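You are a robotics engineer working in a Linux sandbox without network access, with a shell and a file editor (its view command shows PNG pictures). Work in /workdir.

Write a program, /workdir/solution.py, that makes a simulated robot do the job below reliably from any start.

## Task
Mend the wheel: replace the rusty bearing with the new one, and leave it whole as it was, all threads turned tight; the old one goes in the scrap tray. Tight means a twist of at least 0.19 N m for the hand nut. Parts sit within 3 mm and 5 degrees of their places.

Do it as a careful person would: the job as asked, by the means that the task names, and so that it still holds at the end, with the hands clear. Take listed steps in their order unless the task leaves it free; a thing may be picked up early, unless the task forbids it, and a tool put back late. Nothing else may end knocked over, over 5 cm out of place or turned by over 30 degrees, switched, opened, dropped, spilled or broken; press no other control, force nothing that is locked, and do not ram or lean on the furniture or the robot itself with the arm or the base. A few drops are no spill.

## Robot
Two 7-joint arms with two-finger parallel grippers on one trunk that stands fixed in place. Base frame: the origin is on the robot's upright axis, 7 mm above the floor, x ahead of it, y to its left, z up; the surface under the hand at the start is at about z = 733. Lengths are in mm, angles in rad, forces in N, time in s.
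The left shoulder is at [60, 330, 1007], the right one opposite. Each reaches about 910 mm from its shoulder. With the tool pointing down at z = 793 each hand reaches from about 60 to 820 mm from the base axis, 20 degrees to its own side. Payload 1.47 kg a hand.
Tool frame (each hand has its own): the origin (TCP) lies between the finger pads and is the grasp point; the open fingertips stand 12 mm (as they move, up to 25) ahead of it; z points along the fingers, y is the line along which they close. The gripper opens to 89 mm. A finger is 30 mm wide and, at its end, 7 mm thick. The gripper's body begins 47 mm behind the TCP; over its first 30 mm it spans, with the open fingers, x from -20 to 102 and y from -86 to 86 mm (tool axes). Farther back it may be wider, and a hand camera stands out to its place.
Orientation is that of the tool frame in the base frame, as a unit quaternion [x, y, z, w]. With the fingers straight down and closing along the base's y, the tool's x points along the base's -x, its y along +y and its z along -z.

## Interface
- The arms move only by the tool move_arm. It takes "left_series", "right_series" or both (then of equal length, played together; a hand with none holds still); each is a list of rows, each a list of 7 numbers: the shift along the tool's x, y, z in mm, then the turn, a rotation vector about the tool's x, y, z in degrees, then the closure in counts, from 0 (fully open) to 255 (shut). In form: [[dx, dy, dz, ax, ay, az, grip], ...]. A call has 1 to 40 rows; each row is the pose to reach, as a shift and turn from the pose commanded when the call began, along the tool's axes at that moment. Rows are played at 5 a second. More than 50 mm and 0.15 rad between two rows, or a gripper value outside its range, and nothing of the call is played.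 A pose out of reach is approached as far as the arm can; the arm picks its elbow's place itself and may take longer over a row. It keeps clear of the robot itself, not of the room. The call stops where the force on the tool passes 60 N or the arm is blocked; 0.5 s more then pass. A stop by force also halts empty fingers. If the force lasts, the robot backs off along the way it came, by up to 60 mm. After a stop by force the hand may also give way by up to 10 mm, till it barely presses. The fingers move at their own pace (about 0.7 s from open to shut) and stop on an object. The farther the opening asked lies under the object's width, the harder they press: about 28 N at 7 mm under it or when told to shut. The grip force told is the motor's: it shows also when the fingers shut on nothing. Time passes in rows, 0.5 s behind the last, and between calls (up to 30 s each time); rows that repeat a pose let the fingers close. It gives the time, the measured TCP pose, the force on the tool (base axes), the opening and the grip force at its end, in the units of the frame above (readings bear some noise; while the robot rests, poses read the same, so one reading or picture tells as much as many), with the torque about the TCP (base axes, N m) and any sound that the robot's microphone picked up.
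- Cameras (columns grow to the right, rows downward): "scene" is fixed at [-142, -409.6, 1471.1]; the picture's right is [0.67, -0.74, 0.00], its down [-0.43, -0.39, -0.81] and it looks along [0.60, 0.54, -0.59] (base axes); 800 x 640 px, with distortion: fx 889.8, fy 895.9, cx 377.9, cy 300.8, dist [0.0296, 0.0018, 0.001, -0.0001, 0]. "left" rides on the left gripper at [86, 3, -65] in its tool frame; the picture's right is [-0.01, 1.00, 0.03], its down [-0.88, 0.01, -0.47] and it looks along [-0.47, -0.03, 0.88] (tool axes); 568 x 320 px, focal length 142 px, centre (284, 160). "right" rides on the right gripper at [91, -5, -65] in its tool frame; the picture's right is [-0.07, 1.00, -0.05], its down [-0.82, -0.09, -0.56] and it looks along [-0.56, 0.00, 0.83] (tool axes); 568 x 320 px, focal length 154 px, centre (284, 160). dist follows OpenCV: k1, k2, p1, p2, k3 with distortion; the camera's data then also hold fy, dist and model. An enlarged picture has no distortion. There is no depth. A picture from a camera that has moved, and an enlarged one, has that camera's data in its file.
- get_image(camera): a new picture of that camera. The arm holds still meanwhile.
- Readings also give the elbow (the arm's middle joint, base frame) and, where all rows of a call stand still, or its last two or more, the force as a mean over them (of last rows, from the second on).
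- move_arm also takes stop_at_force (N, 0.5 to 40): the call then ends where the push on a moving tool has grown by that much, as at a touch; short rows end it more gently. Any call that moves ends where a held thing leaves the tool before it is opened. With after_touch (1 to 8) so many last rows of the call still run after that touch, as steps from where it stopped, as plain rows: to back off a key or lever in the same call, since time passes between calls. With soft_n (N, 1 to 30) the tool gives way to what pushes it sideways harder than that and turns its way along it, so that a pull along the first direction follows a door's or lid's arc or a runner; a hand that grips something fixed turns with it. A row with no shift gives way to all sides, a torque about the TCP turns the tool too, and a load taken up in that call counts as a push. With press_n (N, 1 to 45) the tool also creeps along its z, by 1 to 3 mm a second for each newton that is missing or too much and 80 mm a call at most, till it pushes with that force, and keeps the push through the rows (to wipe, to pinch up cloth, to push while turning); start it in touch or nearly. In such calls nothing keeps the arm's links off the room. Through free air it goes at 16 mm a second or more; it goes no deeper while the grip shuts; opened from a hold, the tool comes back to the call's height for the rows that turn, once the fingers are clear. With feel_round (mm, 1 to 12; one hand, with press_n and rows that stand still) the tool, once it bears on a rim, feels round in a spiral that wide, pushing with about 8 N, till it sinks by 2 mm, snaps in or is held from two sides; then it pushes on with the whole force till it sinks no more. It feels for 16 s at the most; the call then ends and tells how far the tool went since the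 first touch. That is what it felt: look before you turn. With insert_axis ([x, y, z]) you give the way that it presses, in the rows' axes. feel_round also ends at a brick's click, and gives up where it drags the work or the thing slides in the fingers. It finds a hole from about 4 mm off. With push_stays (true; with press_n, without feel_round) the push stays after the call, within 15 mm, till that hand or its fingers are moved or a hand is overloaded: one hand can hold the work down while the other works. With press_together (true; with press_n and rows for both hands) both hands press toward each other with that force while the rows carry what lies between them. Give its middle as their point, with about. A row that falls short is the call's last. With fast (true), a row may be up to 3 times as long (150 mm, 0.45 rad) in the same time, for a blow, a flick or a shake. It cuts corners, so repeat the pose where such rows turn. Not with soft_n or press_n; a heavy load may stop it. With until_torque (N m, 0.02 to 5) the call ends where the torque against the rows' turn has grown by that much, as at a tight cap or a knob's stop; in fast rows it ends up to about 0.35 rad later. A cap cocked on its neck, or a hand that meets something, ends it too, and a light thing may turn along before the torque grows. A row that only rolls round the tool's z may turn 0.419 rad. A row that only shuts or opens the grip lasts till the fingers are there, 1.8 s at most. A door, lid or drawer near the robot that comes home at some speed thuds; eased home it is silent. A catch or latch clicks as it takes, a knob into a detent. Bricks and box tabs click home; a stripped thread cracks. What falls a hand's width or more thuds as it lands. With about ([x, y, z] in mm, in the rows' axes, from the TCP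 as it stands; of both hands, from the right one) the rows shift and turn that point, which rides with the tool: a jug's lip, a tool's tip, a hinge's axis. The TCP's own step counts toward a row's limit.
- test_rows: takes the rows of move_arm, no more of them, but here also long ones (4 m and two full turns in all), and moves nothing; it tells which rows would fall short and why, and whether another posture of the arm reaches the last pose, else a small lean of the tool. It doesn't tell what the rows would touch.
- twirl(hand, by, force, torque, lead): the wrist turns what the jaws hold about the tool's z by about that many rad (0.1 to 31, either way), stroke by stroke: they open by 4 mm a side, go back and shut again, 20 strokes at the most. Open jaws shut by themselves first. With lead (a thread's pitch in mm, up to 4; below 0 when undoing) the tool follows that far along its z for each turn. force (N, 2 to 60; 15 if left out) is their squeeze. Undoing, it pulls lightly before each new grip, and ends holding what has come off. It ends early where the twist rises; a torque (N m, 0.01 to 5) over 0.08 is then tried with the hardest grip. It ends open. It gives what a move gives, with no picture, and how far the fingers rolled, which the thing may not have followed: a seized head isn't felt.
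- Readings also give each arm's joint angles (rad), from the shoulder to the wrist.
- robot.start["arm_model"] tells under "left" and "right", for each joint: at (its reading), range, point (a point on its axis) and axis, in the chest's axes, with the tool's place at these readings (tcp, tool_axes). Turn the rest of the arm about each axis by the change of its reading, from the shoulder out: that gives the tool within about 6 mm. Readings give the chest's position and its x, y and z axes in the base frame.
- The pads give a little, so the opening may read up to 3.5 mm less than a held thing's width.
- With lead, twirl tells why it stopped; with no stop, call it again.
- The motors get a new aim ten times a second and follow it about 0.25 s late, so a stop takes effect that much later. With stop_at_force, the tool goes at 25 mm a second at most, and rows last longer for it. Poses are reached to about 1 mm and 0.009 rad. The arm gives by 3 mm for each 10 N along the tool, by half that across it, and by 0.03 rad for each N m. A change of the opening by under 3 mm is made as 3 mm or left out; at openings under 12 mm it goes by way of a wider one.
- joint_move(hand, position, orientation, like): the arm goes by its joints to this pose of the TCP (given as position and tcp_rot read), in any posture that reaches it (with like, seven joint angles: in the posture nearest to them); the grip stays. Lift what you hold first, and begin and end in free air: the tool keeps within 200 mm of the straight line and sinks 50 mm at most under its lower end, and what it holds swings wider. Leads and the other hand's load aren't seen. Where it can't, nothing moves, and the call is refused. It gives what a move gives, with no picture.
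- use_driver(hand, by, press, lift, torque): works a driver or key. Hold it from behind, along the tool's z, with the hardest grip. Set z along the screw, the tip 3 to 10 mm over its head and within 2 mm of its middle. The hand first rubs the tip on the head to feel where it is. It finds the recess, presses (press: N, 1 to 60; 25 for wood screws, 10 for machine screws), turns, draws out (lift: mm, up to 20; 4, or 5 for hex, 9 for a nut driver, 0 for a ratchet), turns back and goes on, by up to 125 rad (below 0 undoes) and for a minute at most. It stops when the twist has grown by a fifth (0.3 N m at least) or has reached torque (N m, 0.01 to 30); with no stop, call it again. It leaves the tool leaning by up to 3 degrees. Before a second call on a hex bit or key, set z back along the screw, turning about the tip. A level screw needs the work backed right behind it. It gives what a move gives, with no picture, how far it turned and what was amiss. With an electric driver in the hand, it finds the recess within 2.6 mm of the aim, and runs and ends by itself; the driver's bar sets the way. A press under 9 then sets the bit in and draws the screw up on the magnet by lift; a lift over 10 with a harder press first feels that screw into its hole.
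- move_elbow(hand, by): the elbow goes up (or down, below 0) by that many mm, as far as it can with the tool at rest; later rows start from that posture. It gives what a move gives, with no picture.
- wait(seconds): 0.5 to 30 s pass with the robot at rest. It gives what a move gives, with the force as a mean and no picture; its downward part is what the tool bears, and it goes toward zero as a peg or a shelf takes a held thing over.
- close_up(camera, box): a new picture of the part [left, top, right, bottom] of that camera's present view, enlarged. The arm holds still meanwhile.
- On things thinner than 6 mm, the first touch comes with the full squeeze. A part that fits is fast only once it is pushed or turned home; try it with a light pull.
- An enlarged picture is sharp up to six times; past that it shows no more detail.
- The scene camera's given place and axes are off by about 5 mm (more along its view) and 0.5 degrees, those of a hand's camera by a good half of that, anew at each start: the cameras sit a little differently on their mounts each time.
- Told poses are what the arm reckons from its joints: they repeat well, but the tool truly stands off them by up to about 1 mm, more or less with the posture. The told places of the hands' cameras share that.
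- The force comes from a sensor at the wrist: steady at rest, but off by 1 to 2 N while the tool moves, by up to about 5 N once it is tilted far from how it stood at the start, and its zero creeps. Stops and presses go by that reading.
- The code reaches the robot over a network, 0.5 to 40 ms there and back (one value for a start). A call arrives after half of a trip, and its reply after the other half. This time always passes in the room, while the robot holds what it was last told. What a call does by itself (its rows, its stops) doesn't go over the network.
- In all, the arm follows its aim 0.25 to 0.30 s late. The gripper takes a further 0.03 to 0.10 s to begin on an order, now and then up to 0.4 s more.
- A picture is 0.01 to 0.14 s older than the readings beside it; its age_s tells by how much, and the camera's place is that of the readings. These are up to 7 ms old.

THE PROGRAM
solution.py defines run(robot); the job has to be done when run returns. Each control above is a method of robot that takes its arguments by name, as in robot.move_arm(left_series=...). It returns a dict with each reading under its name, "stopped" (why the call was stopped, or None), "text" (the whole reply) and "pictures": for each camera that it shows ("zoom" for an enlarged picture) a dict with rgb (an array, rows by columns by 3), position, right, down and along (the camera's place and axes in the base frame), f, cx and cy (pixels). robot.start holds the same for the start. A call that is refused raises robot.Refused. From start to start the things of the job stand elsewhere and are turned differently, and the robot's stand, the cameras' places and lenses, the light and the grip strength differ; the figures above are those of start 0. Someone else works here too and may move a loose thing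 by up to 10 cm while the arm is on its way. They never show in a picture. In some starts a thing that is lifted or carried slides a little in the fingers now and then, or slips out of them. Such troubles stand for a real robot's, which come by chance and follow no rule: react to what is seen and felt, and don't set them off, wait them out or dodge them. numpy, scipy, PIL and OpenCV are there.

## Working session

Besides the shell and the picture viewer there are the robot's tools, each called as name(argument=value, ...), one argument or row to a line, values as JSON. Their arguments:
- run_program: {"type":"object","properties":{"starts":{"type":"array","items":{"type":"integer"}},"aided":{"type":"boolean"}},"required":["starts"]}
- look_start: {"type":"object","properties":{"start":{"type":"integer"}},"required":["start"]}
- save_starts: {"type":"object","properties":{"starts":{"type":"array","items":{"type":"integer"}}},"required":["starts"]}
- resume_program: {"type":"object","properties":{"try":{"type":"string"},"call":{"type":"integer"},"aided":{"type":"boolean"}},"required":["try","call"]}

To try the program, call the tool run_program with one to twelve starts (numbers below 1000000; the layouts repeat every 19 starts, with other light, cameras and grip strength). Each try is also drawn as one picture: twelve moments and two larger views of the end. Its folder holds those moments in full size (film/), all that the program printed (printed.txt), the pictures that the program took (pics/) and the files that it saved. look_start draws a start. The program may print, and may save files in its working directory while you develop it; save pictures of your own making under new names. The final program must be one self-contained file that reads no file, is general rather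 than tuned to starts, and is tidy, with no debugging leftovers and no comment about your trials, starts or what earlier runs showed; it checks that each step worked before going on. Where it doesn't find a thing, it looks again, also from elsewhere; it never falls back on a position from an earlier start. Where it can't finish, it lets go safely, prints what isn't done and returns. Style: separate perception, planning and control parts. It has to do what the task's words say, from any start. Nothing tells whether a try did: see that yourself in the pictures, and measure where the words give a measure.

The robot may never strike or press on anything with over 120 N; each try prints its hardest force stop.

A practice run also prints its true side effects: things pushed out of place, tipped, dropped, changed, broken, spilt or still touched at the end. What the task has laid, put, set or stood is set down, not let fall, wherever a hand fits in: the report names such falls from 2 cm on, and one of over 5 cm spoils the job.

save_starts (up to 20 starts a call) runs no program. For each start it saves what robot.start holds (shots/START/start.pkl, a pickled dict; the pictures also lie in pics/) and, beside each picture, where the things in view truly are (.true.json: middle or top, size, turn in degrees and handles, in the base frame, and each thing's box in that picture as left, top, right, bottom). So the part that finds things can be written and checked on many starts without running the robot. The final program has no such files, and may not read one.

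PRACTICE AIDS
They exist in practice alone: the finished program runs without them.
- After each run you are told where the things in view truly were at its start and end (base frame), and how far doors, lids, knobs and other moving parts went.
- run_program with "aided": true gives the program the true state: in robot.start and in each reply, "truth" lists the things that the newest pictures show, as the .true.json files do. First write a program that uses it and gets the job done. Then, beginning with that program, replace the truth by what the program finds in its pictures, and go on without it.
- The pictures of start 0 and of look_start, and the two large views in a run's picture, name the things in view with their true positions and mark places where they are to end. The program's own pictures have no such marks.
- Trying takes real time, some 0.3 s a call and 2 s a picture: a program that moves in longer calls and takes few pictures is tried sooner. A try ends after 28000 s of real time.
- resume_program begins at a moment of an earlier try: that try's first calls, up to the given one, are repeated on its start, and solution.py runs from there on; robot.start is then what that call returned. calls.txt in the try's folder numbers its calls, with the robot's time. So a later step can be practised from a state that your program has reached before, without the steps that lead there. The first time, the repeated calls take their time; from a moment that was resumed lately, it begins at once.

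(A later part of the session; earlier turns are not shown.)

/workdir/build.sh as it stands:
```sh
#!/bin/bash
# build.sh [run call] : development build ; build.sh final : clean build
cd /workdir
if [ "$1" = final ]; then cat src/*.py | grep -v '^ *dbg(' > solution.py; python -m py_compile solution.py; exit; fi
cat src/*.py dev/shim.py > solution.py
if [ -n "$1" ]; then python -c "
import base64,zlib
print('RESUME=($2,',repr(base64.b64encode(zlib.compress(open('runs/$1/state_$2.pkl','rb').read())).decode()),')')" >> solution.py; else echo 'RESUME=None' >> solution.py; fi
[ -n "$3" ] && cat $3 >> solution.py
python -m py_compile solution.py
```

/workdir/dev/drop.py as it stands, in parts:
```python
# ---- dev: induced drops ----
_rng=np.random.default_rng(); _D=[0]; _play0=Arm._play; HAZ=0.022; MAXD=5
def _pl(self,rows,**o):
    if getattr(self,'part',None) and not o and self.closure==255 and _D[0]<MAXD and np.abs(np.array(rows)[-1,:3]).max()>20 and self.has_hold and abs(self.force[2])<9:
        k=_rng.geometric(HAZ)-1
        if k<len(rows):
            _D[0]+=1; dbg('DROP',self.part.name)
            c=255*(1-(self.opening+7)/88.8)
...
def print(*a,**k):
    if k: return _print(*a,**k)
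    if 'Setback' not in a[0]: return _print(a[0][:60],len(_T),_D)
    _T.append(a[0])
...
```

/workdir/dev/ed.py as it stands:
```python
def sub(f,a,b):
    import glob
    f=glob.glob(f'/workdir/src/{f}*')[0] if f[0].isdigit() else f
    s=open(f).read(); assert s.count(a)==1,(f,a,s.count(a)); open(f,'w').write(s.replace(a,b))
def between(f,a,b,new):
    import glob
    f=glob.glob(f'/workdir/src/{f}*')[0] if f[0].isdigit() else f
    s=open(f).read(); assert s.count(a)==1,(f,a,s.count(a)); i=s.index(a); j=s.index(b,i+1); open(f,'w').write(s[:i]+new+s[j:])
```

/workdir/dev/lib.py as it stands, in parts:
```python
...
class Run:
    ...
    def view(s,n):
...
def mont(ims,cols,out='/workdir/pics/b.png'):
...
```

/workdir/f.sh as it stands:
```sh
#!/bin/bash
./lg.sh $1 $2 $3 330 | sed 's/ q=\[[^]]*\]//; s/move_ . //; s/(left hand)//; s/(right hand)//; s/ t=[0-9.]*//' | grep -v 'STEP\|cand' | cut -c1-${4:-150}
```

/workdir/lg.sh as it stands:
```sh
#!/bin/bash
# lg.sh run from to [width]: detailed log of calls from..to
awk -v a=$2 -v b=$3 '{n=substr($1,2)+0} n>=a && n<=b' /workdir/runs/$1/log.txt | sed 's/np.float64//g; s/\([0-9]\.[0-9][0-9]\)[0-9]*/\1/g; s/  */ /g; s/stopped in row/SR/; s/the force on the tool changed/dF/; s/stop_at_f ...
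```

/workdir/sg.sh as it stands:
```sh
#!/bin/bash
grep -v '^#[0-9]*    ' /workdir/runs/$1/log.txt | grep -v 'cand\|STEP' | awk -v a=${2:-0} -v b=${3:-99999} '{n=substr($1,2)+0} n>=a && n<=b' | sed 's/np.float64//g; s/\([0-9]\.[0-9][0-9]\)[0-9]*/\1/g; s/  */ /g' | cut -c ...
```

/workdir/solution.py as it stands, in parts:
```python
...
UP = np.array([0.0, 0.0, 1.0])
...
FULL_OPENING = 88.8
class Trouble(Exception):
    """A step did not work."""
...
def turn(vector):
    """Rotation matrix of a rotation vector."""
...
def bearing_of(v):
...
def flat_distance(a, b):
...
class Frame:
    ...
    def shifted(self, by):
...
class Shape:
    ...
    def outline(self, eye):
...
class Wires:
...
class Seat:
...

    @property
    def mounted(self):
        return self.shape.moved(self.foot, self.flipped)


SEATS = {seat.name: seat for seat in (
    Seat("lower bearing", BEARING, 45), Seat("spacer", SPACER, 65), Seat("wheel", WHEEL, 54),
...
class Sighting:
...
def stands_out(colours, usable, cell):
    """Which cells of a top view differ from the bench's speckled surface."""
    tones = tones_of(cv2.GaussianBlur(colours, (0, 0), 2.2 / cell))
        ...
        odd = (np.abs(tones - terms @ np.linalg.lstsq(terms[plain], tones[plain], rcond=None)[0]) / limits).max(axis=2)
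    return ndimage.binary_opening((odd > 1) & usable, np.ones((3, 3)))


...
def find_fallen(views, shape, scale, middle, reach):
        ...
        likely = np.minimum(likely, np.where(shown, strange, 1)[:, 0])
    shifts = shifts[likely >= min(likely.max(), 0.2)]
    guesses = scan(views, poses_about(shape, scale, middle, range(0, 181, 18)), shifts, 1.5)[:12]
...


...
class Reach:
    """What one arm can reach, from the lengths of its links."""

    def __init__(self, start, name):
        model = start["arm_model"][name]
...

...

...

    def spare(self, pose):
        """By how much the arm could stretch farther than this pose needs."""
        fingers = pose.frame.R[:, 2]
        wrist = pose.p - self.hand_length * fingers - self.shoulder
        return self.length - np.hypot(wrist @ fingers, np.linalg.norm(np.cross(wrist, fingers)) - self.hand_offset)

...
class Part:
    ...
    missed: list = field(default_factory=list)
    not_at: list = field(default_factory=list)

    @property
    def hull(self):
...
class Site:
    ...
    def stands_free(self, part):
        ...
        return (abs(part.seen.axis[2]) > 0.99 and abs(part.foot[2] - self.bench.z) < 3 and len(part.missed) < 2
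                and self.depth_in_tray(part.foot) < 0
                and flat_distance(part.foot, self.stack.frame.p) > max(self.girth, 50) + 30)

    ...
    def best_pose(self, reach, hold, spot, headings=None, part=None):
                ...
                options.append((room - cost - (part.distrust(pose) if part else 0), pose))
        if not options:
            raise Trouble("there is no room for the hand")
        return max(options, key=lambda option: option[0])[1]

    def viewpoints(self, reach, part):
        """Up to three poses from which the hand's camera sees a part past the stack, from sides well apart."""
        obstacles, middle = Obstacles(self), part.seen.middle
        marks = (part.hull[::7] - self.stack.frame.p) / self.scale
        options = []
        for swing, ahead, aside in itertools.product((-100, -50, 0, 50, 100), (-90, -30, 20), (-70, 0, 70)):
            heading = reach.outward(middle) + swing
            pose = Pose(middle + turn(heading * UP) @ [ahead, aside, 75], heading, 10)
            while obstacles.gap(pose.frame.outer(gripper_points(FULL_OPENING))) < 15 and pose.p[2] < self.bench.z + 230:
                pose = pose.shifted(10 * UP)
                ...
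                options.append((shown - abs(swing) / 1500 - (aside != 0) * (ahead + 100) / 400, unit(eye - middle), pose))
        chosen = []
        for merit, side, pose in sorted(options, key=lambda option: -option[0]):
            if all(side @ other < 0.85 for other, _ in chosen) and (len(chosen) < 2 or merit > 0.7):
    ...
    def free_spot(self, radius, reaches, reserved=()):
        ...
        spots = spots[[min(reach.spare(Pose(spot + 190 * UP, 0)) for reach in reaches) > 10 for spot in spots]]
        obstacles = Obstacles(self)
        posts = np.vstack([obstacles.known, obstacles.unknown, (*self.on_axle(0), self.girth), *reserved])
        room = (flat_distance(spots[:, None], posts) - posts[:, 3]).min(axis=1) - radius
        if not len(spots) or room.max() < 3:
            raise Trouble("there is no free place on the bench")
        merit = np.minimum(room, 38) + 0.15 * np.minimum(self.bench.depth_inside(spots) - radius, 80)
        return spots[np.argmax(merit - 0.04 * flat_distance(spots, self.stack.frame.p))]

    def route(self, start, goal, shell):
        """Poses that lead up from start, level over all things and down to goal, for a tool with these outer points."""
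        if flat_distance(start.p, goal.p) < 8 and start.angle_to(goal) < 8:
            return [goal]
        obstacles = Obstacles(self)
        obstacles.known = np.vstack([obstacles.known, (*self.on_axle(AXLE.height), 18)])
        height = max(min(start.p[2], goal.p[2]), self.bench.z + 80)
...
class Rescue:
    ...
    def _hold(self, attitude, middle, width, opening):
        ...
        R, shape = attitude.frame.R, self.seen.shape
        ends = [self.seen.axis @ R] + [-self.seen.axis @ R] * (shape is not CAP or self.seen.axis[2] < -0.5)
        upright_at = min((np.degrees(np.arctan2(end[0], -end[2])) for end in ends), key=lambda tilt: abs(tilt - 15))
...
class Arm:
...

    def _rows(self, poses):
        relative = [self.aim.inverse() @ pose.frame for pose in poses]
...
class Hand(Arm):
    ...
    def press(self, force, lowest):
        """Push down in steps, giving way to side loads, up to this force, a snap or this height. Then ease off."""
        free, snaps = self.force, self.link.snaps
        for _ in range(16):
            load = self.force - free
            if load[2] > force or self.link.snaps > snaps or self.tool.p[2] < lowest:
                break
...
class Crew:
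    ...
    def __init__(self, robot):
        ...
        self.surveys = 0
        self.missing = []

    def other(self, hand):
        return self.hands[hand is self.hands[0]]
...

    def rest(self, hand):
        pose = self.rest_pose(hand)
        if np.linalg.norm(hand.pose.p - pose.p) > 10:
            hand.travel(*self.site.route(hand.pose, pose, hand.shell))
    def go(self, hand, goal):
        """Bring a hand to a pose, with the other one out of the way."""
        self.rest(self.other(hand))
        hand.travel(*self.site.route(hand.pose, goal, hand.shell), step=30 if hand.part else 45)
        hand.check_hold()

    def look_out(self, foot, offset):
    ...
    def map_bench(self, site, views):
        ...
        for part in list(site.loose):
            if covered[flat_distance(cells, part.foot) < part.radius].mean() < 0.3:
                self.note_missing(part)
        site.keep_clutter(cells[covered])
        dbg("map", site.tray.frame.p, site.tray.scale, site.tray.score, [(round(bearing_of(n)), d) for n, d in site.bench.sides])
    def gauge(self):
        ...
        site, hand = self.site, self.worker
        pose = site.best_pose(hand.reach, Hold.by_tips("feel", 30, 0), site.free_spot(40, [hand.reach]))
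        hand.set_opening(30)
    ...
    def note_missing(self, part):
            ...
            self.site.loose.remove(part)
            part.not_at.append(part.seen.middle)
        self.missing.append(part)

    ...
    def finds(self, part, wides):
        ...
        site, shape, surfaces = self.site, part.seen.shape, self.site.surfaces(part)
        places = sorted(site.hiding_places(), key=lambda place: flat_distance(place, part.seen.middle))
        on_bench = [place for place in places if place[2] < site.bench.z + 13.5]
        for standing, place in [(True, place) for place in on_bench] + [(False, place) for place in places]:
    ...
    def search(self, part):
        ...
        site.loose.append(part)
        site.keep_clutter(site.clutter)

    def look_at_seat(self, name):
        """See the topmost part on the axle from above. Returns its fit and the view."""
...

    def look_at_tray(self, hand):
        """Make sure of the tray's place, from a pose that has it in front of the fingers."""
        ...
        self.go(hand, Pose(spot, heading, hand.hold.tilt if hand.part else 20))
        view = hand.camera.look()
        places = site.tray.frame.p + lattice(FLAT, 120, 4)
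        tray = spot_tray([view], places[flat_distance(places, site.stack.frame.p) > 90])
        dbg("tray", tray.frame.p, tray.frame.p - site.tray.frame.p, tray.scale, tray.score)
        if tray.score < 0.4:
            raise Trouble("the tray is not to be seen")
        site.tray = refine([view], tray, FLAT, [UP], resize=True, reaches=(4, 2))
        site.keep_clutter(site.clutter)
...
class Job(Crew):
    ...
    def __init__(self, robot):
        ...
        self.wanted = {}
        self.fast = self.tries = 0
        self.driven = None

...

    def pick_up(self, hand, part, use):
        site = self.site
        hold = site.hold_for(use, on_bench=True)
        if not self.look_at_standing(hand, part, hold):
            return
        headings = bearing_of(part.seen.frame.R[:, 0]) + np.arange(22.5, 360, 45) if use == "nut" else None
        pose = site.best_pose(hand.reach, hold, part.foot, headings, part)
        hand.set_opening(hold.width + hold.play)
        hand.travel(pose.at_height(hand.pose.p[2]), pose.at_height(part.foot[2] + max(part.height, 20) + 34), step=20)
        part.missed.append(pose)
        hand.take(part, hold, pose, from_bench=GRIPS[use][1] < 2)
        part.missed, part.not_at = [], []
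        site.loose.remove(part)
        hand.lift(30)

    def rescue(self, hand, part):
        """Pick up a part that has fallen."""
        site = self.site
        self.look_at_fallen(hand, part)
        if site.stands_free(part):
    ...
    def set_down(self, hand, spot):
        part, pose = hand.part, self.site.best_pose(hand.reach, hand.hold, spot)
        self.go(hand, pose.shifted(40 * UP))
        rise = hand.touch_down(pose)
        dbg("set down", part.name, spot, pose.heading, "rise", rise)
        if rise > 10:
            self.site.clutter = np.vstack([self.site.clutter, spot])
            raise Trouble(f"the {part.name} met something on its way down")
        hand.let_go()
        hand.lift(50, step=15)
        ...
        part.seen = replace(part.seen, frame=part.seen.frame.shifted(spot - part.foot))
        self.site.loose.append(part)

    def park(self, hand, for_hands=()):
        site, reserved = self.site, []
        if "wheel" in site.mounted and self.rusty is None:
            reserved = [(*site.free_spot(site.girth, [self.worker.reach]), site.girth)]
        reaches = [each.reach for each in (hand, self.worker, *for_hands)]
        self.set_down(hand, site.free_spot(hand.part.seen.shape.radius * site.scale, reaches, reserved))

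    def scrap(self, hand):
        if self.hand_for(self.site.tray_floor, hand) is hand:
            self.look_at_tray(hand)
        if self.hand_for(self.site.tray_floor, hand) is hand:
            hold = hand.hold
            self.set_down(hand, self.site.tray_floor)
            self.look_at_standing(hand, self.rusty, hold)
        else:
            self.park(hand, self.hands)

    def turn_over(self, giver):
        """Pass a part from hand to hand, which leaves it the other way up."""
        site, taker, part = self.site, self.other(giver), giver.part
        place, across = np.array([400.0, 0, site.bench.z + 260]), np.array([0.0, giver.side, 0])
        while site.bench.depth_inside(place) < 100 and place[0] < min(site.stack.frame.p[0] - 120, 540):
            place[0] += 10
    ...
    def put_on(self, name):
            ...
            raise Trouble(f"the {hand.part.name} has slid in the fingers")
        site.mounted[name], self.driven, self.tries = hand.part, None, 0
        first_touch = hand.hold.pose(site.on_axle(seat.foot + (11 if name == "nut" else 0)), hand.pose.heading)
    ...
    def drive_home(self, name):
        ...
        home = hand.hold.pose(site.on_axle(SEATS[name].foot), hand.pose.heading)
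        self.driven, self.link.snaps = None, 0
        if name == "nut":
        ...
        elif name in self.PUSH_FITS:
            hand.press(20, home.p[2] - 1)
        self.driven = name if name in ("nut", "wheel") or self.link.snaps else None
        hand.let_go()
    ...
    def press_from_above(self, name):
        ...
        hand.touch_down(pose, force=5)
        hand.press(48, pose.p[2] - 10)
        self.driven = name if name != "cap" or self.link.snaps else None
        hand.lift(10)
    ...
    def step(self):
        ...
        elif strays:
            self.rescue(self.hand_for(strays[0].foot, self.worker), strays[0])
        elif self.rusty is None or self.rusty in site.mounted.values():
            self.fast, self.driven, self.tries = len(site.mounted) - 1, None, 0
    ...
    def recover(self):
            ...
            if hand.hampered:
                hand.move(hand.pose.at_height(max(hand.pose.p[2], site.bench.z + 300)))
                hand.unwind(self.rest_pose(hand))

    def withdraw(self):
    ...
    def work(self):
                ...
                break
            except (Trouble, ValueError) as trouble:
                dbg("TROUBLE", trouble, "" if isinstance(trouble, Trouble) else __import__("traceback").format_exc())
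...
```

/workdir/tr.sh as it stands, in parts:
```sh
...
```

```bash
cd /workdir && for s in 0 2 5 7 10 16; do echo == $s; ./tr.sh 019_start$s; done
```

```text
== 0
#73 found new bearing [310 -7.0 742 ] [0. 0. 1.] 0.81
#155 DROP nut
#157 ! left arm: the held thing left the tool 
#163 ! nut is not on the axle 
#218 found nut [432 38 830] [-0. -0. 1.] 0.67
#225 fallen nut [432 38 832] [ 0.1 -0.1 1.07] [-0.0 0.0 1. ] 0.8 2
#225 rescue ([431, 46, 852]), heading=-84, tilt=0 -> (-2.68), width=(37)
#242 DROP washer
#244 ! left arm: the held thing left the tool 
#254 DROP washer
#256 ! left arm: the held thing left the tool 
#266 DROP washer
#268 ! left arm: the held thing left the tool 
#292 DROP upper bearing
#294 ! left arm: the held thing left the tool 
#348 found upper bearing [491 55 842] [ 0.0 0.0 -1. ] 0.91
#355 fallen upper bearing [491 55 842] [ 0. -0.2 0.07] [ 0.0 0.0 -1. ] 0.8 2
#355 rescue ([499, 64, 866 ]), heading=51, tilt=0 -> (-2.25), width=(43)
#507 ! left arm: None 
== 2
#75 found new bearing [436 132 750] [0. 0. 1.] 0.90
#84 DROP cap
#86 ! left arm: the held thing left the tool 
#127 found cap [617 -5.0 863] [-0.1 0.6 0.76] 0.46
#134 fallen cap [612 6.0 877] [-5.5 11 13] [ 0. -0.0 1. ] 0.9 2
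== 5
#67 found new bearing [ 412 -163 749] [0. 0. 1.] 0.85
#246 ! left arm: None 
#262 DROP washer
#264 ! left arm: the held thing left the tool 
#273 found washer [448 246 741] [0. 0. 1.] 0.89
== 7
#69 found new bearing [ 362 -115 747] [0. 0. 1.] 0.77
#169 DROP upper bearing
#171 ! left arm: the held thing left the tool 
#202 found upper bearing [276 135 754] [ 0.8 0.2 -0.51] 0.35
#532 found nut [ 438 -141 750] [-0.9 -0.2 0.33] 0.25
#539 fallen upper bearing [276 135 755] [0.4 0.4 0.64] [ 0.9 0.1 -0.39] 0.4 2
#539 rescue ([265, 133, 765]), heading=-169, tilt=0 -> (52), width=(40), pl
#545 ! left arm: None 
#548 TROUBLE joint_move was refused: it found no way there; nothing moved 
#550 ! left arm: None 
#553 TROUBLE joint_move was refused: it found no way there; nothing moved 
#555 ! left arm: None 
== 10
#68 found new bearing [ 499 -149 751] [0. 0. 1.] 0.78
#158 DROP nut
#160 ! right arm: the held thing left the tool 
#203 found nut [557 -26 873] [ 0.0 -0.0 1. ] 0.82
#210 fallen nut [557 -26 873] [-0.3 0.0 0.19] [ 0.0 -0.0 1. ] 0.7 2
#210 rescue ([568, -30, 891]), heading=-21, tilt=0 -> (1.73), width=(36), pla
#280 DROP rusty bearing
#282 ! right arm: the held thing left the tool 
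#319 found rusty bearing [558 -26 846] [ 0.3 0.0 -0.95] 0.58
#329 fallen rusty bearing [556 -26 855] [-2.8 -0.0 9.7 ] [-0.2 0.0 0.98] 0.8 3
#329 rescue ([552, -37 , 867 ]), heading=-106, tilt=0 -> (2.19), width=(42), pl
#335 DROP rusty bearing
#337 ! right arm: the held thing left the tool 
#348 found rusty bearing [543 57 751] [0. 0. 1.] 0.89
#359 DROP rusty bearing
#361 ! right arm: the held thing left the tool 
#454 found rusty bearing [517 -1.9 748] [ 0.9 -0. 0.13] 0.30
#454 ! rusty bearing lies out of reach 
#455 ! rusty bearing lies out of reach 
#456 ! rusty bearing lies out of reach 
== 16
#60 found new bearing [488 135 750] [0. 0. 1.] 0.74
#135 DROP nut
#137 ! left arm: the held thing left the tool 
#166 found nut [584 3.8 831] [0.0 0.4 0.88] 0.64
#173 fallen nut [584 4. 830] [-0.0 0.1 -0.17] [0.0 0.4 0.87] 0.7 2
#173 rescue ([584, 8.55, 855]), heading=83, tilt=-20 -> (9.20), width=(35)
#178 ! left arm:  5 (left hand): the held thing left the tool; the commanded pose is now the me
#209 found nut [584 3.7 830] [0.0 0.4 0.88] 0.65
#216 fallen nut [584 4. 831] [0.0 0.2 0.26] [0.0 0.4 0.87] 0.7 2
#216 rescue ([584, 8.65, 853]), heading=-95, tilt=22 -> (-7.20), width=(35)
```

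```bash
cd /workdir && ./lg.sh 019_start0 506 507 300 | cut -c1-260 | grep -v STEP; ./lg.sh 019_start5 245 246 300 | cut -c1-260| grep -v STEP; ./lg.sh 019_start7 540 548 330 | sed 's/F=.*Mz//; s/left hand out of reach,approached as far as the arm can//' | cut -c1-230| grep -v STEP; ./sg.sh 019_start7 | grep 'map\|set down'| cut -c1-110 | head -5; cat > /tmp/a.py <<'E'
exec(open('/workdir/dev/lib.py').read())
r=Run('019_start7')
ns=[n for n in r.by if n>171][:2]
vs=[r.view(n) for n in ns]
b=Bench([r.view(n) for n in (7,8,1,2,3)],[483,36,738])
ims=[]
for v in vs:
    seen=v.sees(b.cells)&(b.depth_inside(b.cells)>8)&~b._behind_stack(v,73)
    im=v.colours(b.cells)[...,::-1].copy(); m=stands_out(v.colours(b.cells),seen,2.5)
    im[m^ndimage.binary_erosion(m)]=(0,0,255); im[~seen]*=0.6
    ims.append(cv2.resize(im[90:290,90:330][::-1,::-1].astype(np.uint8),None,fx=2,fy=2))
ims.append(cv2.resize(np.dstack([b.covered(vs,73)*255]*3)[90:290,90:330][::-1,::-1].astype(np.uint8),None,fx=2,fy=2))
mont(ims,3)
E
python /tmp/a.py
```

```text
#506 move_ l t=609.6 p=[492.2 55.6 858.7] h=-32.4 tl=0.5 F=[-4.2,1.5,21.4] Mz=0.02 o=55.2 q=[-2.1 -1.4 2.5] 
#507 move_ l t=611.2 p=[492.8 55.7 870.2] h=-32.3 tl=0.5 F=[-0.3,-0.7,15.9] Mz=0.02 o=28.5 q=[-2.1 -1.5 2.5] 
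#507 TROUBLE the left arm did not get there: None 
#245 move_ l t=311.6 p=[564.8 66.6 865. ] h=-27.2 tl=0.5 F=[-9.6,4.1,17.9] Mz=0.02 o=56.2 q=[ 0.1 0.9 -0.1] 
#246 move_ l t=313.1 p=[565.1 66.7 878. ] h=-27.1 tl=0.3 F=[-10.1,4.9,20.8] Mz=0.03 o=27.8 q=[ 0.1 1. -0.1] 
#246 TROUBLE the left arm did not get there: None 
#540 move_ l t=716.3 p=[265.2 133.3 796.1] h=-169.1 tl=0.0 =0.0 o=50.0 q=[-1.5 1.7 -1.2] 
#541 move_ l t=717.8 p=[264.8 133.3 770.3] h=-169.1 tl=0.0 =0.0 o=50.0 q=[-1.6 1.7 -1.2] {'saf': 5} 
#542 move_ l t=719.0 p=[265. 133.2 765.6] h=-169.1 tl=0.0 =-0.01 o=50.0 q=[-1.6 1.6 -1.2] {'saf': 5} 
#543 move_ l t=720.5 p=[265.1 133.4 765.7] h=-169.0 tl=-0.1 =0.0 o=40.3 q=[-1.6 1.6 -1.2] 
#544 move_ l t=722.0 p=[264.9 132.6 796.1] h=-169.0 tl=-0.1 =0.0 o=40.3 q=[-1.5 1.7 -1.2] 
#545 move_ l t=727.7 p=[301.3 144.8 826.9] h=-44.1 tl=49.2 =-0.15 o=40.3 q=[-0.6 -1.7 0.8] [': row 20 (row 20: joint 4,6 at its end (1 is at the shoulder); short by 1.0 mm and 0.12 rad)']
#545 TROUBLE the left arm did not get there: None 
#546 wait l t=729.7 p=[301.4 144.4 826.8] h=-44.2 tl=49.2 =-0.15 o=40.3 q=[-0.6 -1.7 0.8] {'seconds': 1.5} 
#547 move_ l t=730.5 p=[301.4 144.2 827.5] h=-44.2 tl=49.2 =-0.12 o=40.3 q=[-0.6 -1.7 0.8] {'saf': 15} [': row 1 (row 1: joint 4,6 at its end (1 is at the shoulder); short by 29.0 mm and 0.0 rad)']
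#548 move_ l t=732.0 p=[ 301.1 144.6 1019. ] h=-44.3 tl=49.2 =-0.12 o=40.3 q=[-1.8 -1.4 1.4] 
#548 TROUBLE joint_move was refused: it found no way there; nothing moved 
#16 map [ 482.59 -100.15 768.38] 101 0.59 [(88, (282.5)), (178, (265.0)), (-92, (285.0)), (1, (140.0))]
#47 map [ 482.59 -100.15 768.1 ] 101 0.59 [(88, (282.5)), (178, (265.0)), (-92, (285.0)), (1, (140.0))]
#81 set down cap [482.59 154.85 738.1 ] 67.49 rise 0.69
#146 set down nut [392.59 124.85 738.1 ] 98.34 rise 1.07
#159 set down washer [512.59 224.85 738.1 ] -33.06 rise 1.00
```

View /workdir/pics/b.png

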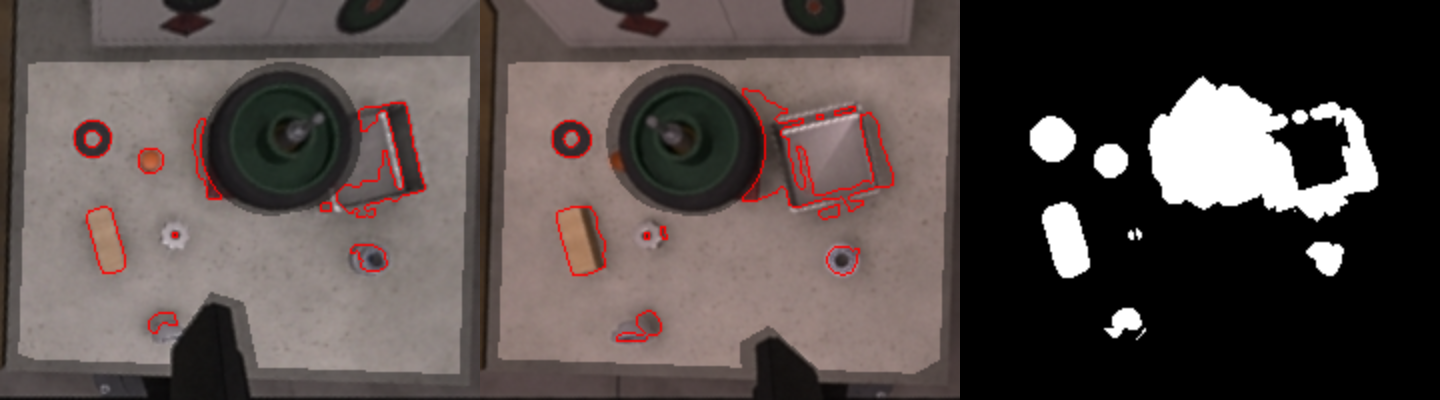

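```bash
cd /workdir && ./f.sh 019_start5 235 245 90; for s in 0 5 16; do ./sg.sh 019_start$s | grep 'put on\|pressed\|tight\|seat [uwc][pha][pe]' | cut -d' ' -f2- | sed 's/warmth.*//' | tr '\n' ';'; echo; done; cat > /tmp/a.py <<'E'
exec(open('/workdir/dev/lib.py').read())
ims=[]
for name,n0,foot in (('019_start7',171,[483,36,738]),('019_start10',337,[558,-26,741]),('019_start0',294,[492,56,733])):
  r=Run(name)
  vs=[r.view(n) for n in [n for n in r.by if n>n0][:2]]
  b=Bench([r.view(n) for n in (7,8,1,2,3)],foot)
  for v in vs:
    seen=v.sees(b.cells)&(b.depth_inside(b.cells)>8)&~b._behind_stack(v,73)
    c=v.colours(b.cells); t=tones_of(cv2.GaussianBlur(c,(0,0),0.9))
    g=np.linalg.norm(np.gradient(t*[1,2,3],axis=(0,1)),axis=(0,3)); lim=np.median(g[seen]); print(round(lim,4),end=' ')
    m=ndimage.binary_opening(ndimage.binary_fill_holes(ndimage.binary_closing((g>3*lim)&seen,np.ones((3,3)))),np.ones((5,5)))
    im=c[...,::-1].copy(); im[m^ndimage.binary_erosion(m)]=(0,0,255); im[~seen]*=0.6
    ims.append(cv2.resize(im[100:280,90:330][::-1,::-1].astype(np.uint8),None,fx=1.5,fy=1.5))
mont(ims[::2]+ims[1::2],3)
E
python /tmp/a.py
```

```text
#235 p=[564.4 67.3 878.4] h=-27.5 tl=0.2 F=[-3.0,1.8,12.4] Mz=0.0 o=26.6 
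#236 p=[564.5 67.4 878.4] h=-27.5 tl=0.2 F=[-5.8,3.3,18.6] Mz=0.0 o=27.4 
#237 p=[564.5 67.4 878.3] h=-27.5 tl=0.4 F=[-6.0,3.2,23.8] Mz=-0.01 o=27.4 
#238 p=[565. 66.9 876.7] h=-27.5 tl=0.4 F=[-2.1,1.9,26.0] Mz=-0.05 o=31.8 
#239 p=[564.8 66.9 877.8] h=-27.5 tl=0.7 F=[-5.2,3.1,32.6] Mz=-0.05 o=25.5 
#240 p=[565. 67. 877.3] h=-27.5 tl=0.6 F=[-4.6,2.6,36.5] Mz=-0.03 o=28.9 
#241 p=[565. 66.8 873.2] h=-27.5 tl=1.3 F=[-6.0,3.6,37.7] Mz=-0.03 o=40.7 
#242 p=[565. 66.8 872.9] h=-27.5 tl=1.4 F=[-6.6,3.0,43.1] Mz=-0.02 o=41.1 
#243 p=[564.8 66.6 872.4] h=-27.4 tl=1.4 F=[-5.3,2.9,45.0] Mz=-0.03 o=42.2 
#244 p=[564.9 66.8 854.9] h=-27.4 tl=1.4 F=[8.9,-3.8,19.6] Mz=0.01 o=68.8 
#244 pressed [ 8.8 -4.2 18.5] -13.65 0
#245 p=[564.8 66.6 865. ] h=-27.2 tl=0.5 F=[-9.6,4.1,17.9] Mz=0.02 o=56.2 
seat cap [ 0. 0. -0.15] 0.93 ;seat upper bearing [0. 0. 0.14] 0.9 ;seat wheel [0. 0. 0.12] 0.85 ;put on lower bearing -0.16;put on spacer -0.37;put on wheel -0.07;pressed [-1.5 1.3 21.3] 0.42 0;seat wheel [ 0. 0. -0.68] 0.75 ;put on upper bearing -0.48;pressed [ 0.1 0.7 16.4] -0.38 0;seat upper bearing [ 0. 0. -0.07] 0.92 ;pressed [ 1.7 -1.2 20.8] -13.37 0;seat upper bearing [0. 0. 0.51] 0.93 ;put on washer -0.39;put on nut -2.13;tight 0.53;put on cap 9.28;put on cap -0.51;pressed [-7.2 2.2 20.2] 0.38 0;seat cap [ 0. 0. -0.08] 0.9 ;pressed [-5.2 1.7 49.5] 9.26 0;seat cap [0. 0. 0.29] 0.92 ;pressed [-4.6 1.1 48.7] 8.88 0;seat cap [0. 0. 0.5] 0.9 ;
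seat cap [ 0. 0. -0.45] 0.94 ;seat upper bearing [ 0. 0. -0.22] 0.96 ;put on upper bearing -0.13;pressed [-6.1 3.2 15.6] -0.13 0;seat upper bearing [ 0. 0. -0.09] 0.92 ;pressed [ 8.8 -4.2 18.5] -13.65 0;seat upper bearing [ 0. 0. -0.52] 0.92 ;put on washer -0.38;put on nut -0.01;tight 0.51;put on cap 1.30;pressed [-6. 0.9 16.7] 0.90 1;seat cap [ 0. 0. -0.26] 0.94 ;
seat cap [0. 0. 0.24] 0.92 ;seat upper bearing [0. 0. 0.28] 0.94 ;put on upper bearing 4.44;put on upper bearing 2.14;pressed [-3.5 1.4 20.6] 2.94 0;seat upper bearing [0. 0. 3.08] 0.93 ;pressed [-2.2 1.4 48.1] 6.84 0;seat upper bearing [ 0. 0. -0.06] 0.91 ;put on washer 0.40;put on nut -1.87;tight 0.48;put on cap -1.91;pressed [0. 0. 0.] -0.91 0;seat cap [0. 0. 1.11] 0.94 ;pressed [-5.2 2.3 15.1] 8.18 1;seat cap [0. 0. 0.26] 0.93 ;
0.0132 0.0127 0.0172 0.0165 0.0147 0.0124 
```

View /workdir/pics/b.png

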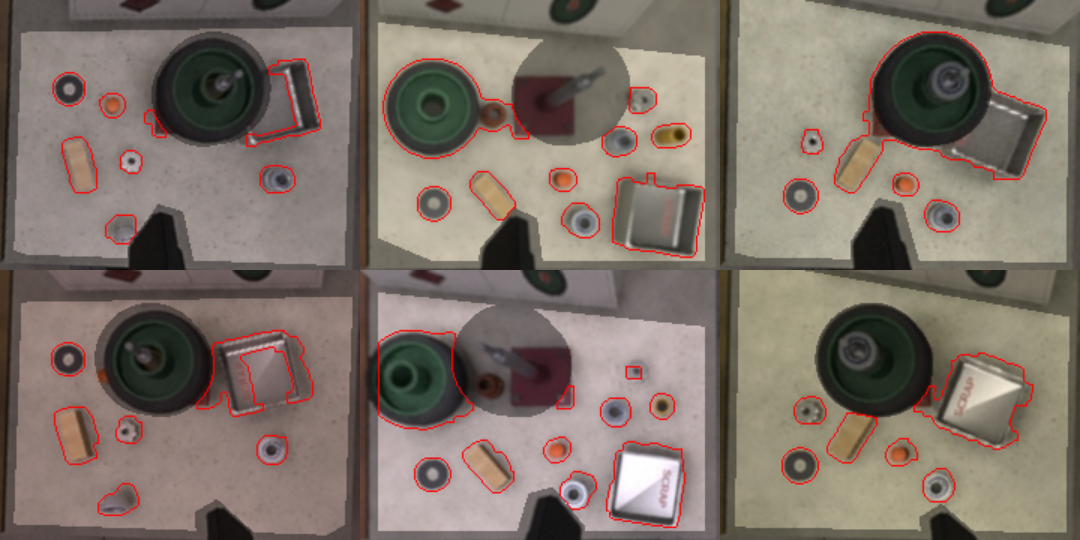

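```bash
cd /workdir && grep -o "^#[0-9]* \|heard: snap\|put on cap" runs/019_start0/log.txt | grep -B1 'heard\|put' | tr -d '\n'; cat > /tmp/a.py <<'E'
exec(open('/workdir/dev/lib.py').read())
st=pickle.load(open(sorted(glob.glob('/workdir/shots/*/start.pkl'))[0],'rb'))
m=st['arm_model']['left']; print(m['range'],m['at']); print(np.array(m['point']).tolist(), m['tcp']); R=Reach(st,'left'); print(vars(R))
rows=[]
for f in glob.glob('/workdir/runs/01[69]*/log.txt'):
    for l in open(f):
        g=re.search(r'move_ (.) .*p=\[(.*?)\] h=(\S+) tl=(\S+).*q=\[(.*?)\]',l)
        if g and float(g[4])<65 and float(g[4])>-25:
            R=Reach(st,'left' if g[1]=='l' else 'right'); P=Pose(np.array(g[2].split(),float),float(g[3]),float(g[4]))
            rows.append((R.length-R.spare(P),abs(float(g[5].split()[1])),P.tilt,*P.p,'at its end' in l))
a=np.array(rows)
for lo in range(0,600,50):
    b=a[(a[:,0]>=lo)&(a[:,0]<lo+50)]
    if len(b): print(lo,len(b),b[:,1].min(),b[:,1].max(),int(b[:,-1].sum()),b[0,2:6].round())
E
python /tmp/a.py
```

```text
#633 put on cap#634 heard: snap--#635 put on cap[[-3.05433, 3.05433], [-2.02458, 2.05949], [-3.05433, 3.05433], [-0.05236, 3.15905], [-3.05433, 3.05433], [-1.65806, 3.10669], [-3.05433, 3.05433]] [0.87057, -0.466, -0.25988, 1.92545, -0.11659, 1.66819, -2.51624]
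[[60.0, 330.0, 0.0], [60.0, 330.0, 0.0], [-24.8, 430.7, 261.7], [14.7, 404.7, 284.5], [290.1, 216.6, 394.4], [290.1, 216.6, 394.4], [351.7, 172.1, 297.4]] [351.7, 172.2, 147.6]
{'shoulder': array([  59.9,  330.1, 1006.9]), 'length': np.float64(648.7590097445188), 'hand_length': np.float64(246.78223999999997), 'hand_offset': np.float64(75.99142510025717)}
50 3 1.7 1.9 2 [ 10. 209. 195. 830.]
100 6 0.7 1.7 1 [  40.  263. -115.  977.]
150 33 0.1 1.6 0 [ 40. 336.  82. 941.]
200 77 0.1 1.7 0 [ 40. 434. 144. 927.]
250 123 0.0 1.3 0 [  40.  491. -167. 1022.]
300 194 0.0 1.4 0 [   0.  300. -481. 1041.]
350 182 0.1 1.8 0 [  -0.  299.  480. 1042.]
400 567 0.0 1.5 0 [ 40. 610.  35. 832.]
450 883 0.0 1.6 3 [  0. 485. -34. 801.]
500 819 0.1 1.6 1 [ -0. 503. -76. 814.]
550 370 0.8 1.5 0 [  0. 614.  36. 916.]
```

```bash
cd /workdir && ./lg.sh 016_start3 243 249 300 | sed 's/F=.*q=/q=/' | cut -c1-90 | grep -v STEP; cat > dev/flips.py <<'E'
import glob,re,sys
for f in sorted(glob.glob(f'/workdir/runs/{sys.argv[1]}*/log.txt')):
    out=[];was=False
    for l in open(f):
        g=re.search(r'#(\d+) +move_ (.) .*p=\[(.*?)\] h=(\S+) tl=(\S+).*q=\[(.*?)\]',l)
        if g and abs(float(g[5]))<5:
            q=[float(x) for x in g[6].split()]
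            if q[1]<0 or abs(q[0])>1.8: out.append((int(g[1]),g[2],q))
    if out: print(f.split('/')[-2],len(out),out[0],out[-1])
E
python dev/flips.py 01; ./lg.sh 019_start0 0 999 300 | grep 'tl=[234][0-9]\.\|tl=.*q=.* -[01]\.[0-9] .*\]' | sed 's/F=.*q=/q=/; s/move_ //; s/t=[0-9.]* //' | cut -c1-70 | awk '{n=substr($1,2)+0} n>400 && n<452' | awk 'NR%2'
```

```text
#243 move_ l t=315.1 p=[610.9 35.2 815.8] h=-27.8 tl=40.0 q=[ 1.3 -0.7 -1.6] {'saf': 15} 
#244 move_ l t=316.9 p=[612.9 34.2 910.3] h=-28.0 tl=25.6 q=[ 1.6 -1.3 -2.4] ['left hand o
#244 TROUBLE the left arm did not get there: None 
#246 move_ l t=319.6 p=[612.4 35.3 913.6] h=-27.9 tl=25.6 q=[ 1.6 -1.3 -2.4] {'saf': 15} [
#247 move_ l t=320.4 p=[612.8 36.8 918.3] h=-27.9 tl=25.6 q=[ 1.6 -1.3 -2.5] ['left hand o
#248 joint l t=325.9 p=[ 299.4 480.3 1041.7] h=32.2 tl=0.0 q=[ 0.3 1.5 -0.4] {'hand': 'lef
#249 move_ l t=329.6 p=[612.1 31.7 918.3] h=-28.2 tl=-0.0 q=[ 0.7 1.3 -0.4] 
016_start9 242 (247, 'l', [-2.1, -1.6, 2.6]) (528, 'l', [-2.7, -1.5, 2.5])
019_start0 64 (426, 'l', [-2.1, -1.5, 2.6]) (510, 'l', [-2.9, -1.6, 3.0])
#402 l p=[437.9 -70.9 803.2] h=-16.5 tl=39.8 q=[ 0.8 -0.2 0.2] 
#404 l p=[438.1 -70.3 765.3] h=-16.6 tl=39.8 q=[ 0.7 -0.3 0.2] {'saf':
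#406 l p=[437.5 -69.6 815. ] h=-16.5 tl=39.8 q=[ 0.7 -0.1 0.2] 
#410 l p=[307.4 -4.2 814. ] h=-53.3 tl=40.1 q=[-0.1 -0.6 0.1] 
#414 l p=[309. -4.2 762. ] h=-53.3 tl=40.0 q=[-0.2 -0.9 0.3] {'saf': 3
#416 l p=[308.2 -3.4 761.3] h=-53.3 tl=40.1 q=[-0.2 -0.9 0.3] 
#418 l p=[308.6 -3.6 790.9] h=-53.3 tl=40.1 q=[-0.2 -0.7 0.3] 
#422 l p=[489. 57.3 809.3] h=-32.3 tl=39.9 q=[-0.9 -0.7 1.1] {'saf': 5
#424 l p=[489.4 57.3 805.5] h=-32.3 tl=39.9 q=[-0.9 -0.8 1.1] 
#426 l p=[491.6 55.2 917.7] h=-32.8 tl=0.2 q=[-2.1 -1.5 2.6] 
#433 l p=[313.6 104.6 777.6] h=-41.6 tl=-0.1 q=[-2.1 -0.9 2.2] {'saf':
#435 l p=[313.7 104.5 772.6] h=-41.6 tl=0.1 q=[-2.1 -0.9 2.1] 
#437 l p=[492.4 55. 925.1] h=-32.6 tl=0.1 q=[-2.2 -1.5 2.6] 
#441 l p=[491.9 55.3 836.6] h=-32.6 tl=0.3 q=[-2.1 -1.4 2.5] {'saf': 5
#443 l p=[492.3 54.6 918.2] h=-32.6 tl=0.3 q=[-2.1 -1.5 2.6] 
#447 l p=[563.1 235.9 834.3] h=-10.6 tl=-0.1 q=[-2. -1.4 2.5] 
#451 l p=[562.9 236.2 793. ] h=-10.6 tl=0.0 q=[-2. -1.3 2.5] {'saf': 5
```

```bash
cd /workdir && python - <<'E'
exec(open('/workdir/dev/ed.py').read())
# coverage
sub('12','''    return ndimage.binary_opening((odd > 1) & usable, np.ones((3, 3)))
''','''    slopes = np.linalg.norm(np.gradient(tones * [1, 2, 3], axis=(0, 1)), axis=(0, 3))
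    outlined = ndimage.binary_closing((slopes > 2.8 * np.median(slopes[usable])) & usable, np.ones((3, 3)))
    return (ndimage.binary_opening((odd > 1) & usable, np.ones((3, 3)))
            | ndimage.binary_erosion(ndimage.binary_fill_holes(outlined), np.ones((5, 5))))
''')
sub('12',"differ from the bench's speckled surface.","differ from the bench's speckled surface in colour, or lie within an outline.")
sub('12','min(likely.max(), 0.2)','min(0.6 * likely.max(), 0.2)')
# reach
sub('20','''        """By how much the arm could stretch farther than this pose needs."""''','''        """By how much the arm could both stretch and fold farther than this pose needs."""''')
sub('20','''        return self.length - np.hypot(wrist @ fingers, np.linalg.norm(np.cross(wrist, fingers)) - self.hand_offset)''','''        span = np.hypot(wrist @ fingers, np.linalg.norm(np.cross(wrist, fingers)) - self.hand_offset)
        return min(self.length - span, span - self.FOLDED)''')
sub('20','''from the lengths of its links."""
''','''from the lengths of its links."""
    FOLDED = 125.0
''')
sub('21','''[-self.seen.axis @ R] * (shape is not CAP or self.seen.axis[2] < -0.5)''','''[-self.seen.axis @ R] * bool(shape is not CAP or self.seen.axis[2] < -0.5)''')
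sub('21','''    def viewpoints(self, reach, part):
        """Up to three poses''','''    def has_room(self, reach, hold, spot, headings=None, part=None):
        try:
            self.best_pose(reach, hold, spot, headings, part)
        except Trouble:
            return False
        return True

    def viewpoints(self, reach, part):
        """Three poses''')
between('21','''        chosen = []
''','''        obstacles = Obstacles(self)
        posts''','''        if not options:
            raise Trouble(f"the {part.name} lies out of reach")
        chosen = []
        for _ in range(3):
            chosen.append(max(options, key=lambda option: option[0] + min(
                [0.6] + [np.linalg.norm(option[1] - other[1]) for other in chosen])))
        return sorted((option[2] for option in chosen), key=lambda pose: pose.heading)

    def free_spot(self, radius, users, reserved=()):
        """A roomy place on the bench that suits all these pairs of arm and hold. reserved are posts to be kept free."""
        spots = self.bench.cells[::4, ::4].reshape(-1, 3)
        spots = spots[self.bench.depth_inside(spots) > max(55, radius + 5)]
''')
between('21','''        if not len(spots) or room.max() < 3:''','    def route','''        merit = np.minimum(room, 38) + 0.15 * np.minimum(self.bench.depth_inside(spots) - radius, 80)
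        order = np.argsort(0.04 * flat_distance(spots, self.stack.frame.p) - merit)
        for spot in spots[order[room[order] > 3]]:
            if all(reach.spare(hold.pose(spot + rise * UP, reach.outward(spot))) > 10
                   for reach, hold in users for rise in (0, 160)) and all(self.has_room(*user, spot) for user in users):
                return spot
        raise Trouble("there is no free place on the bench")

''')
sub('30','''    def _rows(self, poses):''','''    @property
    def bent_back(self):
        """Whether the wrist is bent the other way than in the first posture, as it is for slanted grips."""
        return self._read("joint angles")[5] * self.first_posture[5] < 0

    def _rows(self, poses):''')
sub('31','''        free, snaps = self.force, self.link.snaps
''','''        free, snaps, opening = self.force, self.link.snaps, self.opening
''')
sub('31','or self.tool.p[2] < lowest:','or self.tool.p[2] < lowest or abs(self.opening - opening) > 6:')
# job
sub('40','''        self.rest(self.other(hand))
        hand.travel(*''','''        self.rest(self.other(hand))
        if hand.bent_back and goal.tilt < 15 and not hand.part:
            self.unwind(hand)
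        hand.travel(*''')
sub('40','''    def rest(self, hand):
        pose = self.rest_pose(hand)
''','''    def unwind(self, hand):
        """Bring an arm back into its first posture, well above the bench."""
        hand.move(hand.pose.at_height(max(hand.pose.p[2], self.site.bench.z + 240)), stop_at_force=None)
        with contextlib.suppress(Trouble):
            hand.unwind(self.rest_pose(hand))

    def rest(self, hand):
        pose = self.rest_pose(hand)
'''.replace(', stop_at_force=None',''))
sub('40','''                hand.move(hand.pose.at_height(max(hand.pose.p[2], site.bench.z + 300)))
                hand.unwind(self.rest_pose(hand))
''','''                self.unwind(hand)
''')
sub('40','.mean() < 0.3:','.mean() < 0.15:')
sub('40','''        pose = site.best_pose(hand.reach, Hold.by_tips("feel", 30, 0), site.free_spot(40, [hand.reach]))''','''        hold = Hold.by_tips("feel", 30, 0)
        pose = site.best_pose(hand.reach, hold, site.free_spot(40, [(hand.reach, hold)]))''')
sub('40','''            part.not_at.append(part.seen.middle)
''','')
sub('40','''        places = sorted(site.hiding_places(), key=lambda place: flat_distance(place, part.seen.middle))
        on_bench = [place for place in places if place[2] < site.bench.z + 13.5]''','''        places = sorted(site.hiding_places(), key=lambda place: flat_distance(place, part.seen.middle) - place[2] / 10)
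        on_bench = [part.seen.middle] + [place for place in places if place[2] < site.bench.z + 13.5]''')
sub('40','''            self.note_missing(part)
            raise Trouble(f"the {part.name} is not where it seemed''','''            part.not_at.append(middle)
            self.note_missing(part)
            raise Trouble(f"the {part.name} is not where it seemed''')
between('40','    def look_at_tray(self, hand):','        view = hand.camera.look()\n        places','''    def look_at_tray(self):
        """Make sure of the tray's place from above."""
        site, hand = self.site, self.hand_for(self.site.tray_floor, self.worker)
        heading = hand.reach.outward(site.tray.frame.p)
        hand.set_opening(FULL_OPENING)
        self.go(hand, Pose(site.tray.frame.p + turn(heading * UP) @ [-60, 0, 155], heading, 10))
''')
sub('40','''        site.keep_clutter(site.clutter)
        return view
''','''        site.keep_clutter(site.clutter)
        self.tray_checked = True
''')
sub('40','''        if tray.score < 0.4:
''','''        if tray.score < 0.4:
            self.map_bench(site, self.look_out(site.bench.foot, self.LOOKOUTS[0]))
''')
sub('40','''        self.missing = []
''','''        self.missing = []
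        self.tray_checked = False
''')
between('40','''    def pick_up(self, hand, part, use):''','''        pose = site.best_pose(hand.reach, hold, part.foot, headings, part)''','''    def pick_up(self, hand, part, use):
        """Pick up a part that stands on the bench, with the grip for this use if there is room for that."""
        site = self.site
        hold = site.hold_for(use, on_bench=True)
        if site.has_room(hand.reach, hold, part.foot, None, part) and not self.look_at_standing(hand, part, hold):
            return
        headings = bearing_of(part.seen.frame.R[:, 0]) + np.arange(22.5, 360, 45) if use == "nut" else None
        if not site.has_room(hand.reach, hold, part.foot, headings, part):
            part.cramped = True
            return
''')
between('40','''    def rescue(self, hand, part):''','''        self.look_at_fallen''','''    def rescue(self, part):
        """Pick up a part that has fallen or lies awkwardly. The hands take turns at trying."""
        site = self.site
        self.rescues += 1
        hand = self.hand_for(part.foot, self.worker if self.rescues % 3 else self.other(self.worker))
''')
sub('40','''        part.missed, part.not_at = [], []
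        site.loose.remove(part)
        clear =''','''        part.missed, part.not_at, part.cramped, self.rescues = [], [], False, 0
        site.loose.remove(part)
        clear =''')
sub('40','self.fast = self.tries = 0','self.fast = self.tries = self.rescues = 0')
sub('40','self.rescue(self.hand_for(strays[0].foot, self.worker), strays[0])\n','self.rescue(strays[0])\n        elif not self.tray_checked:\n            self.look_at_tray()\n')
sub('21','''    not_at: list = field(default_factory=list)
''','''    not_at: list = field(default_factory=list)
    cramped: bool = False
''')
sub('21','''                and self.depth_in_tray(part.foot) < 0
''','''                and not part.cramped and self.depth_in_tray(part.foot) < 0
''')
sub('40','''        self.go(hand, pose.shifted(40 * UP))
''','''        self.site.clutter = np.vstack([self.site.clutter, spot])
        self.go(hand, pose.shifted(40 * UP))
''')
sub('40','''            self.site.clutter = np.vstack([self.site.clutter, spot])
            raise''','''            raise''')
between('40','''        self.site.loose.append(part)

    def park''','    def turn_over','''        self.site.loose.append(part)
        self.site.keep_clutter(self.site.clutter)

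    def park(self, hand):
        """Set the held part down where the hand that needs it next can take it."""
        site, part, reserved = self.site, hand.part, []
        if "wheel" in site.mounted and self.rusty is None:
            user = self.worker.reach, site.hold_for("wheel", on_bench=True)
            reserved = [(*site.free_spot(site.girth, [user]), site.girth)]
        use = next((name for name, wanted in self.wanted.items() if wanted is part), "bearing's body")
        taker = self.hand_for(site.tray_floor, hand) if part is self.rusty else self.worker
        users = [(hand.reach, hand.hold), (taker.reach, site.hold_for(use, on_bench=True))]
        self.set_down(hand, site.free_spot(part.seen.shape.radius * site.scale, users, reserved))

    def scrap(self, hand):
        site, hold = self.site, hand.hold
        if not (self.tray_checked and self.hand_for(site.tray_floor, hand) is hand
                and site.has_room(hand.reach, hold, site.tray_floor)):
            return self.park(hand)
        self.tray_checked = False
        self.set_down(hand, site.tray_floor)
        self.look_at_standing(hand, self.rusty, hold)

''')
sub('40','self.driven, self.link.snaps = None, 0','self.driven = None')
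sub('40','site.mounted[name], self.driven, self.tries = hand.part, None, 0','site.mounted[name], self.driven, self.tries, self.link.snaps = hand.part, None, 0, 0')
sub('40','hand.press(20, home.p[2] - 1)','hand.press(30, home.p[2] - 1)')
sub('40','name if name in ("nut", "wheel") or self.link.snaps else None','name if name != "cap" or self.link.snaps else None')
sub('40','''        hand.press(48, pose.p[2] - 10)''','''        proud = part.foot[2] - self.site.on_axle(SEATS[name].foot)[2]
        hand.press(48, hand.tool.p[2] - (5 if name == "cap" else proud - 0.3))''')
sub('40','except (Trouble, ValueError) as trouble:','except Exception as trouble:  # whatever has gone wrong, the hands must end up safe')
E
sed -i 's/^ *try: _run(robot)/    try: _run(robot)/' dev/shim.py; sed -i 's/^HAZ.*//; s/_D\[0\]<MAXD and/_D[0]<MAXD and self.part.name not in _D and/; s/_D\[0\]+=1;/_D[0]+=1; _D.append(self.part.name);/; s/HAZ=0.022/HAZ=0.025/; s/len(_T),_D)/len(_T),_D[0])/g' dev/drop.py; ./build.sh; cat dev/drop.py >> solution.py
```

```text
(no output)
```

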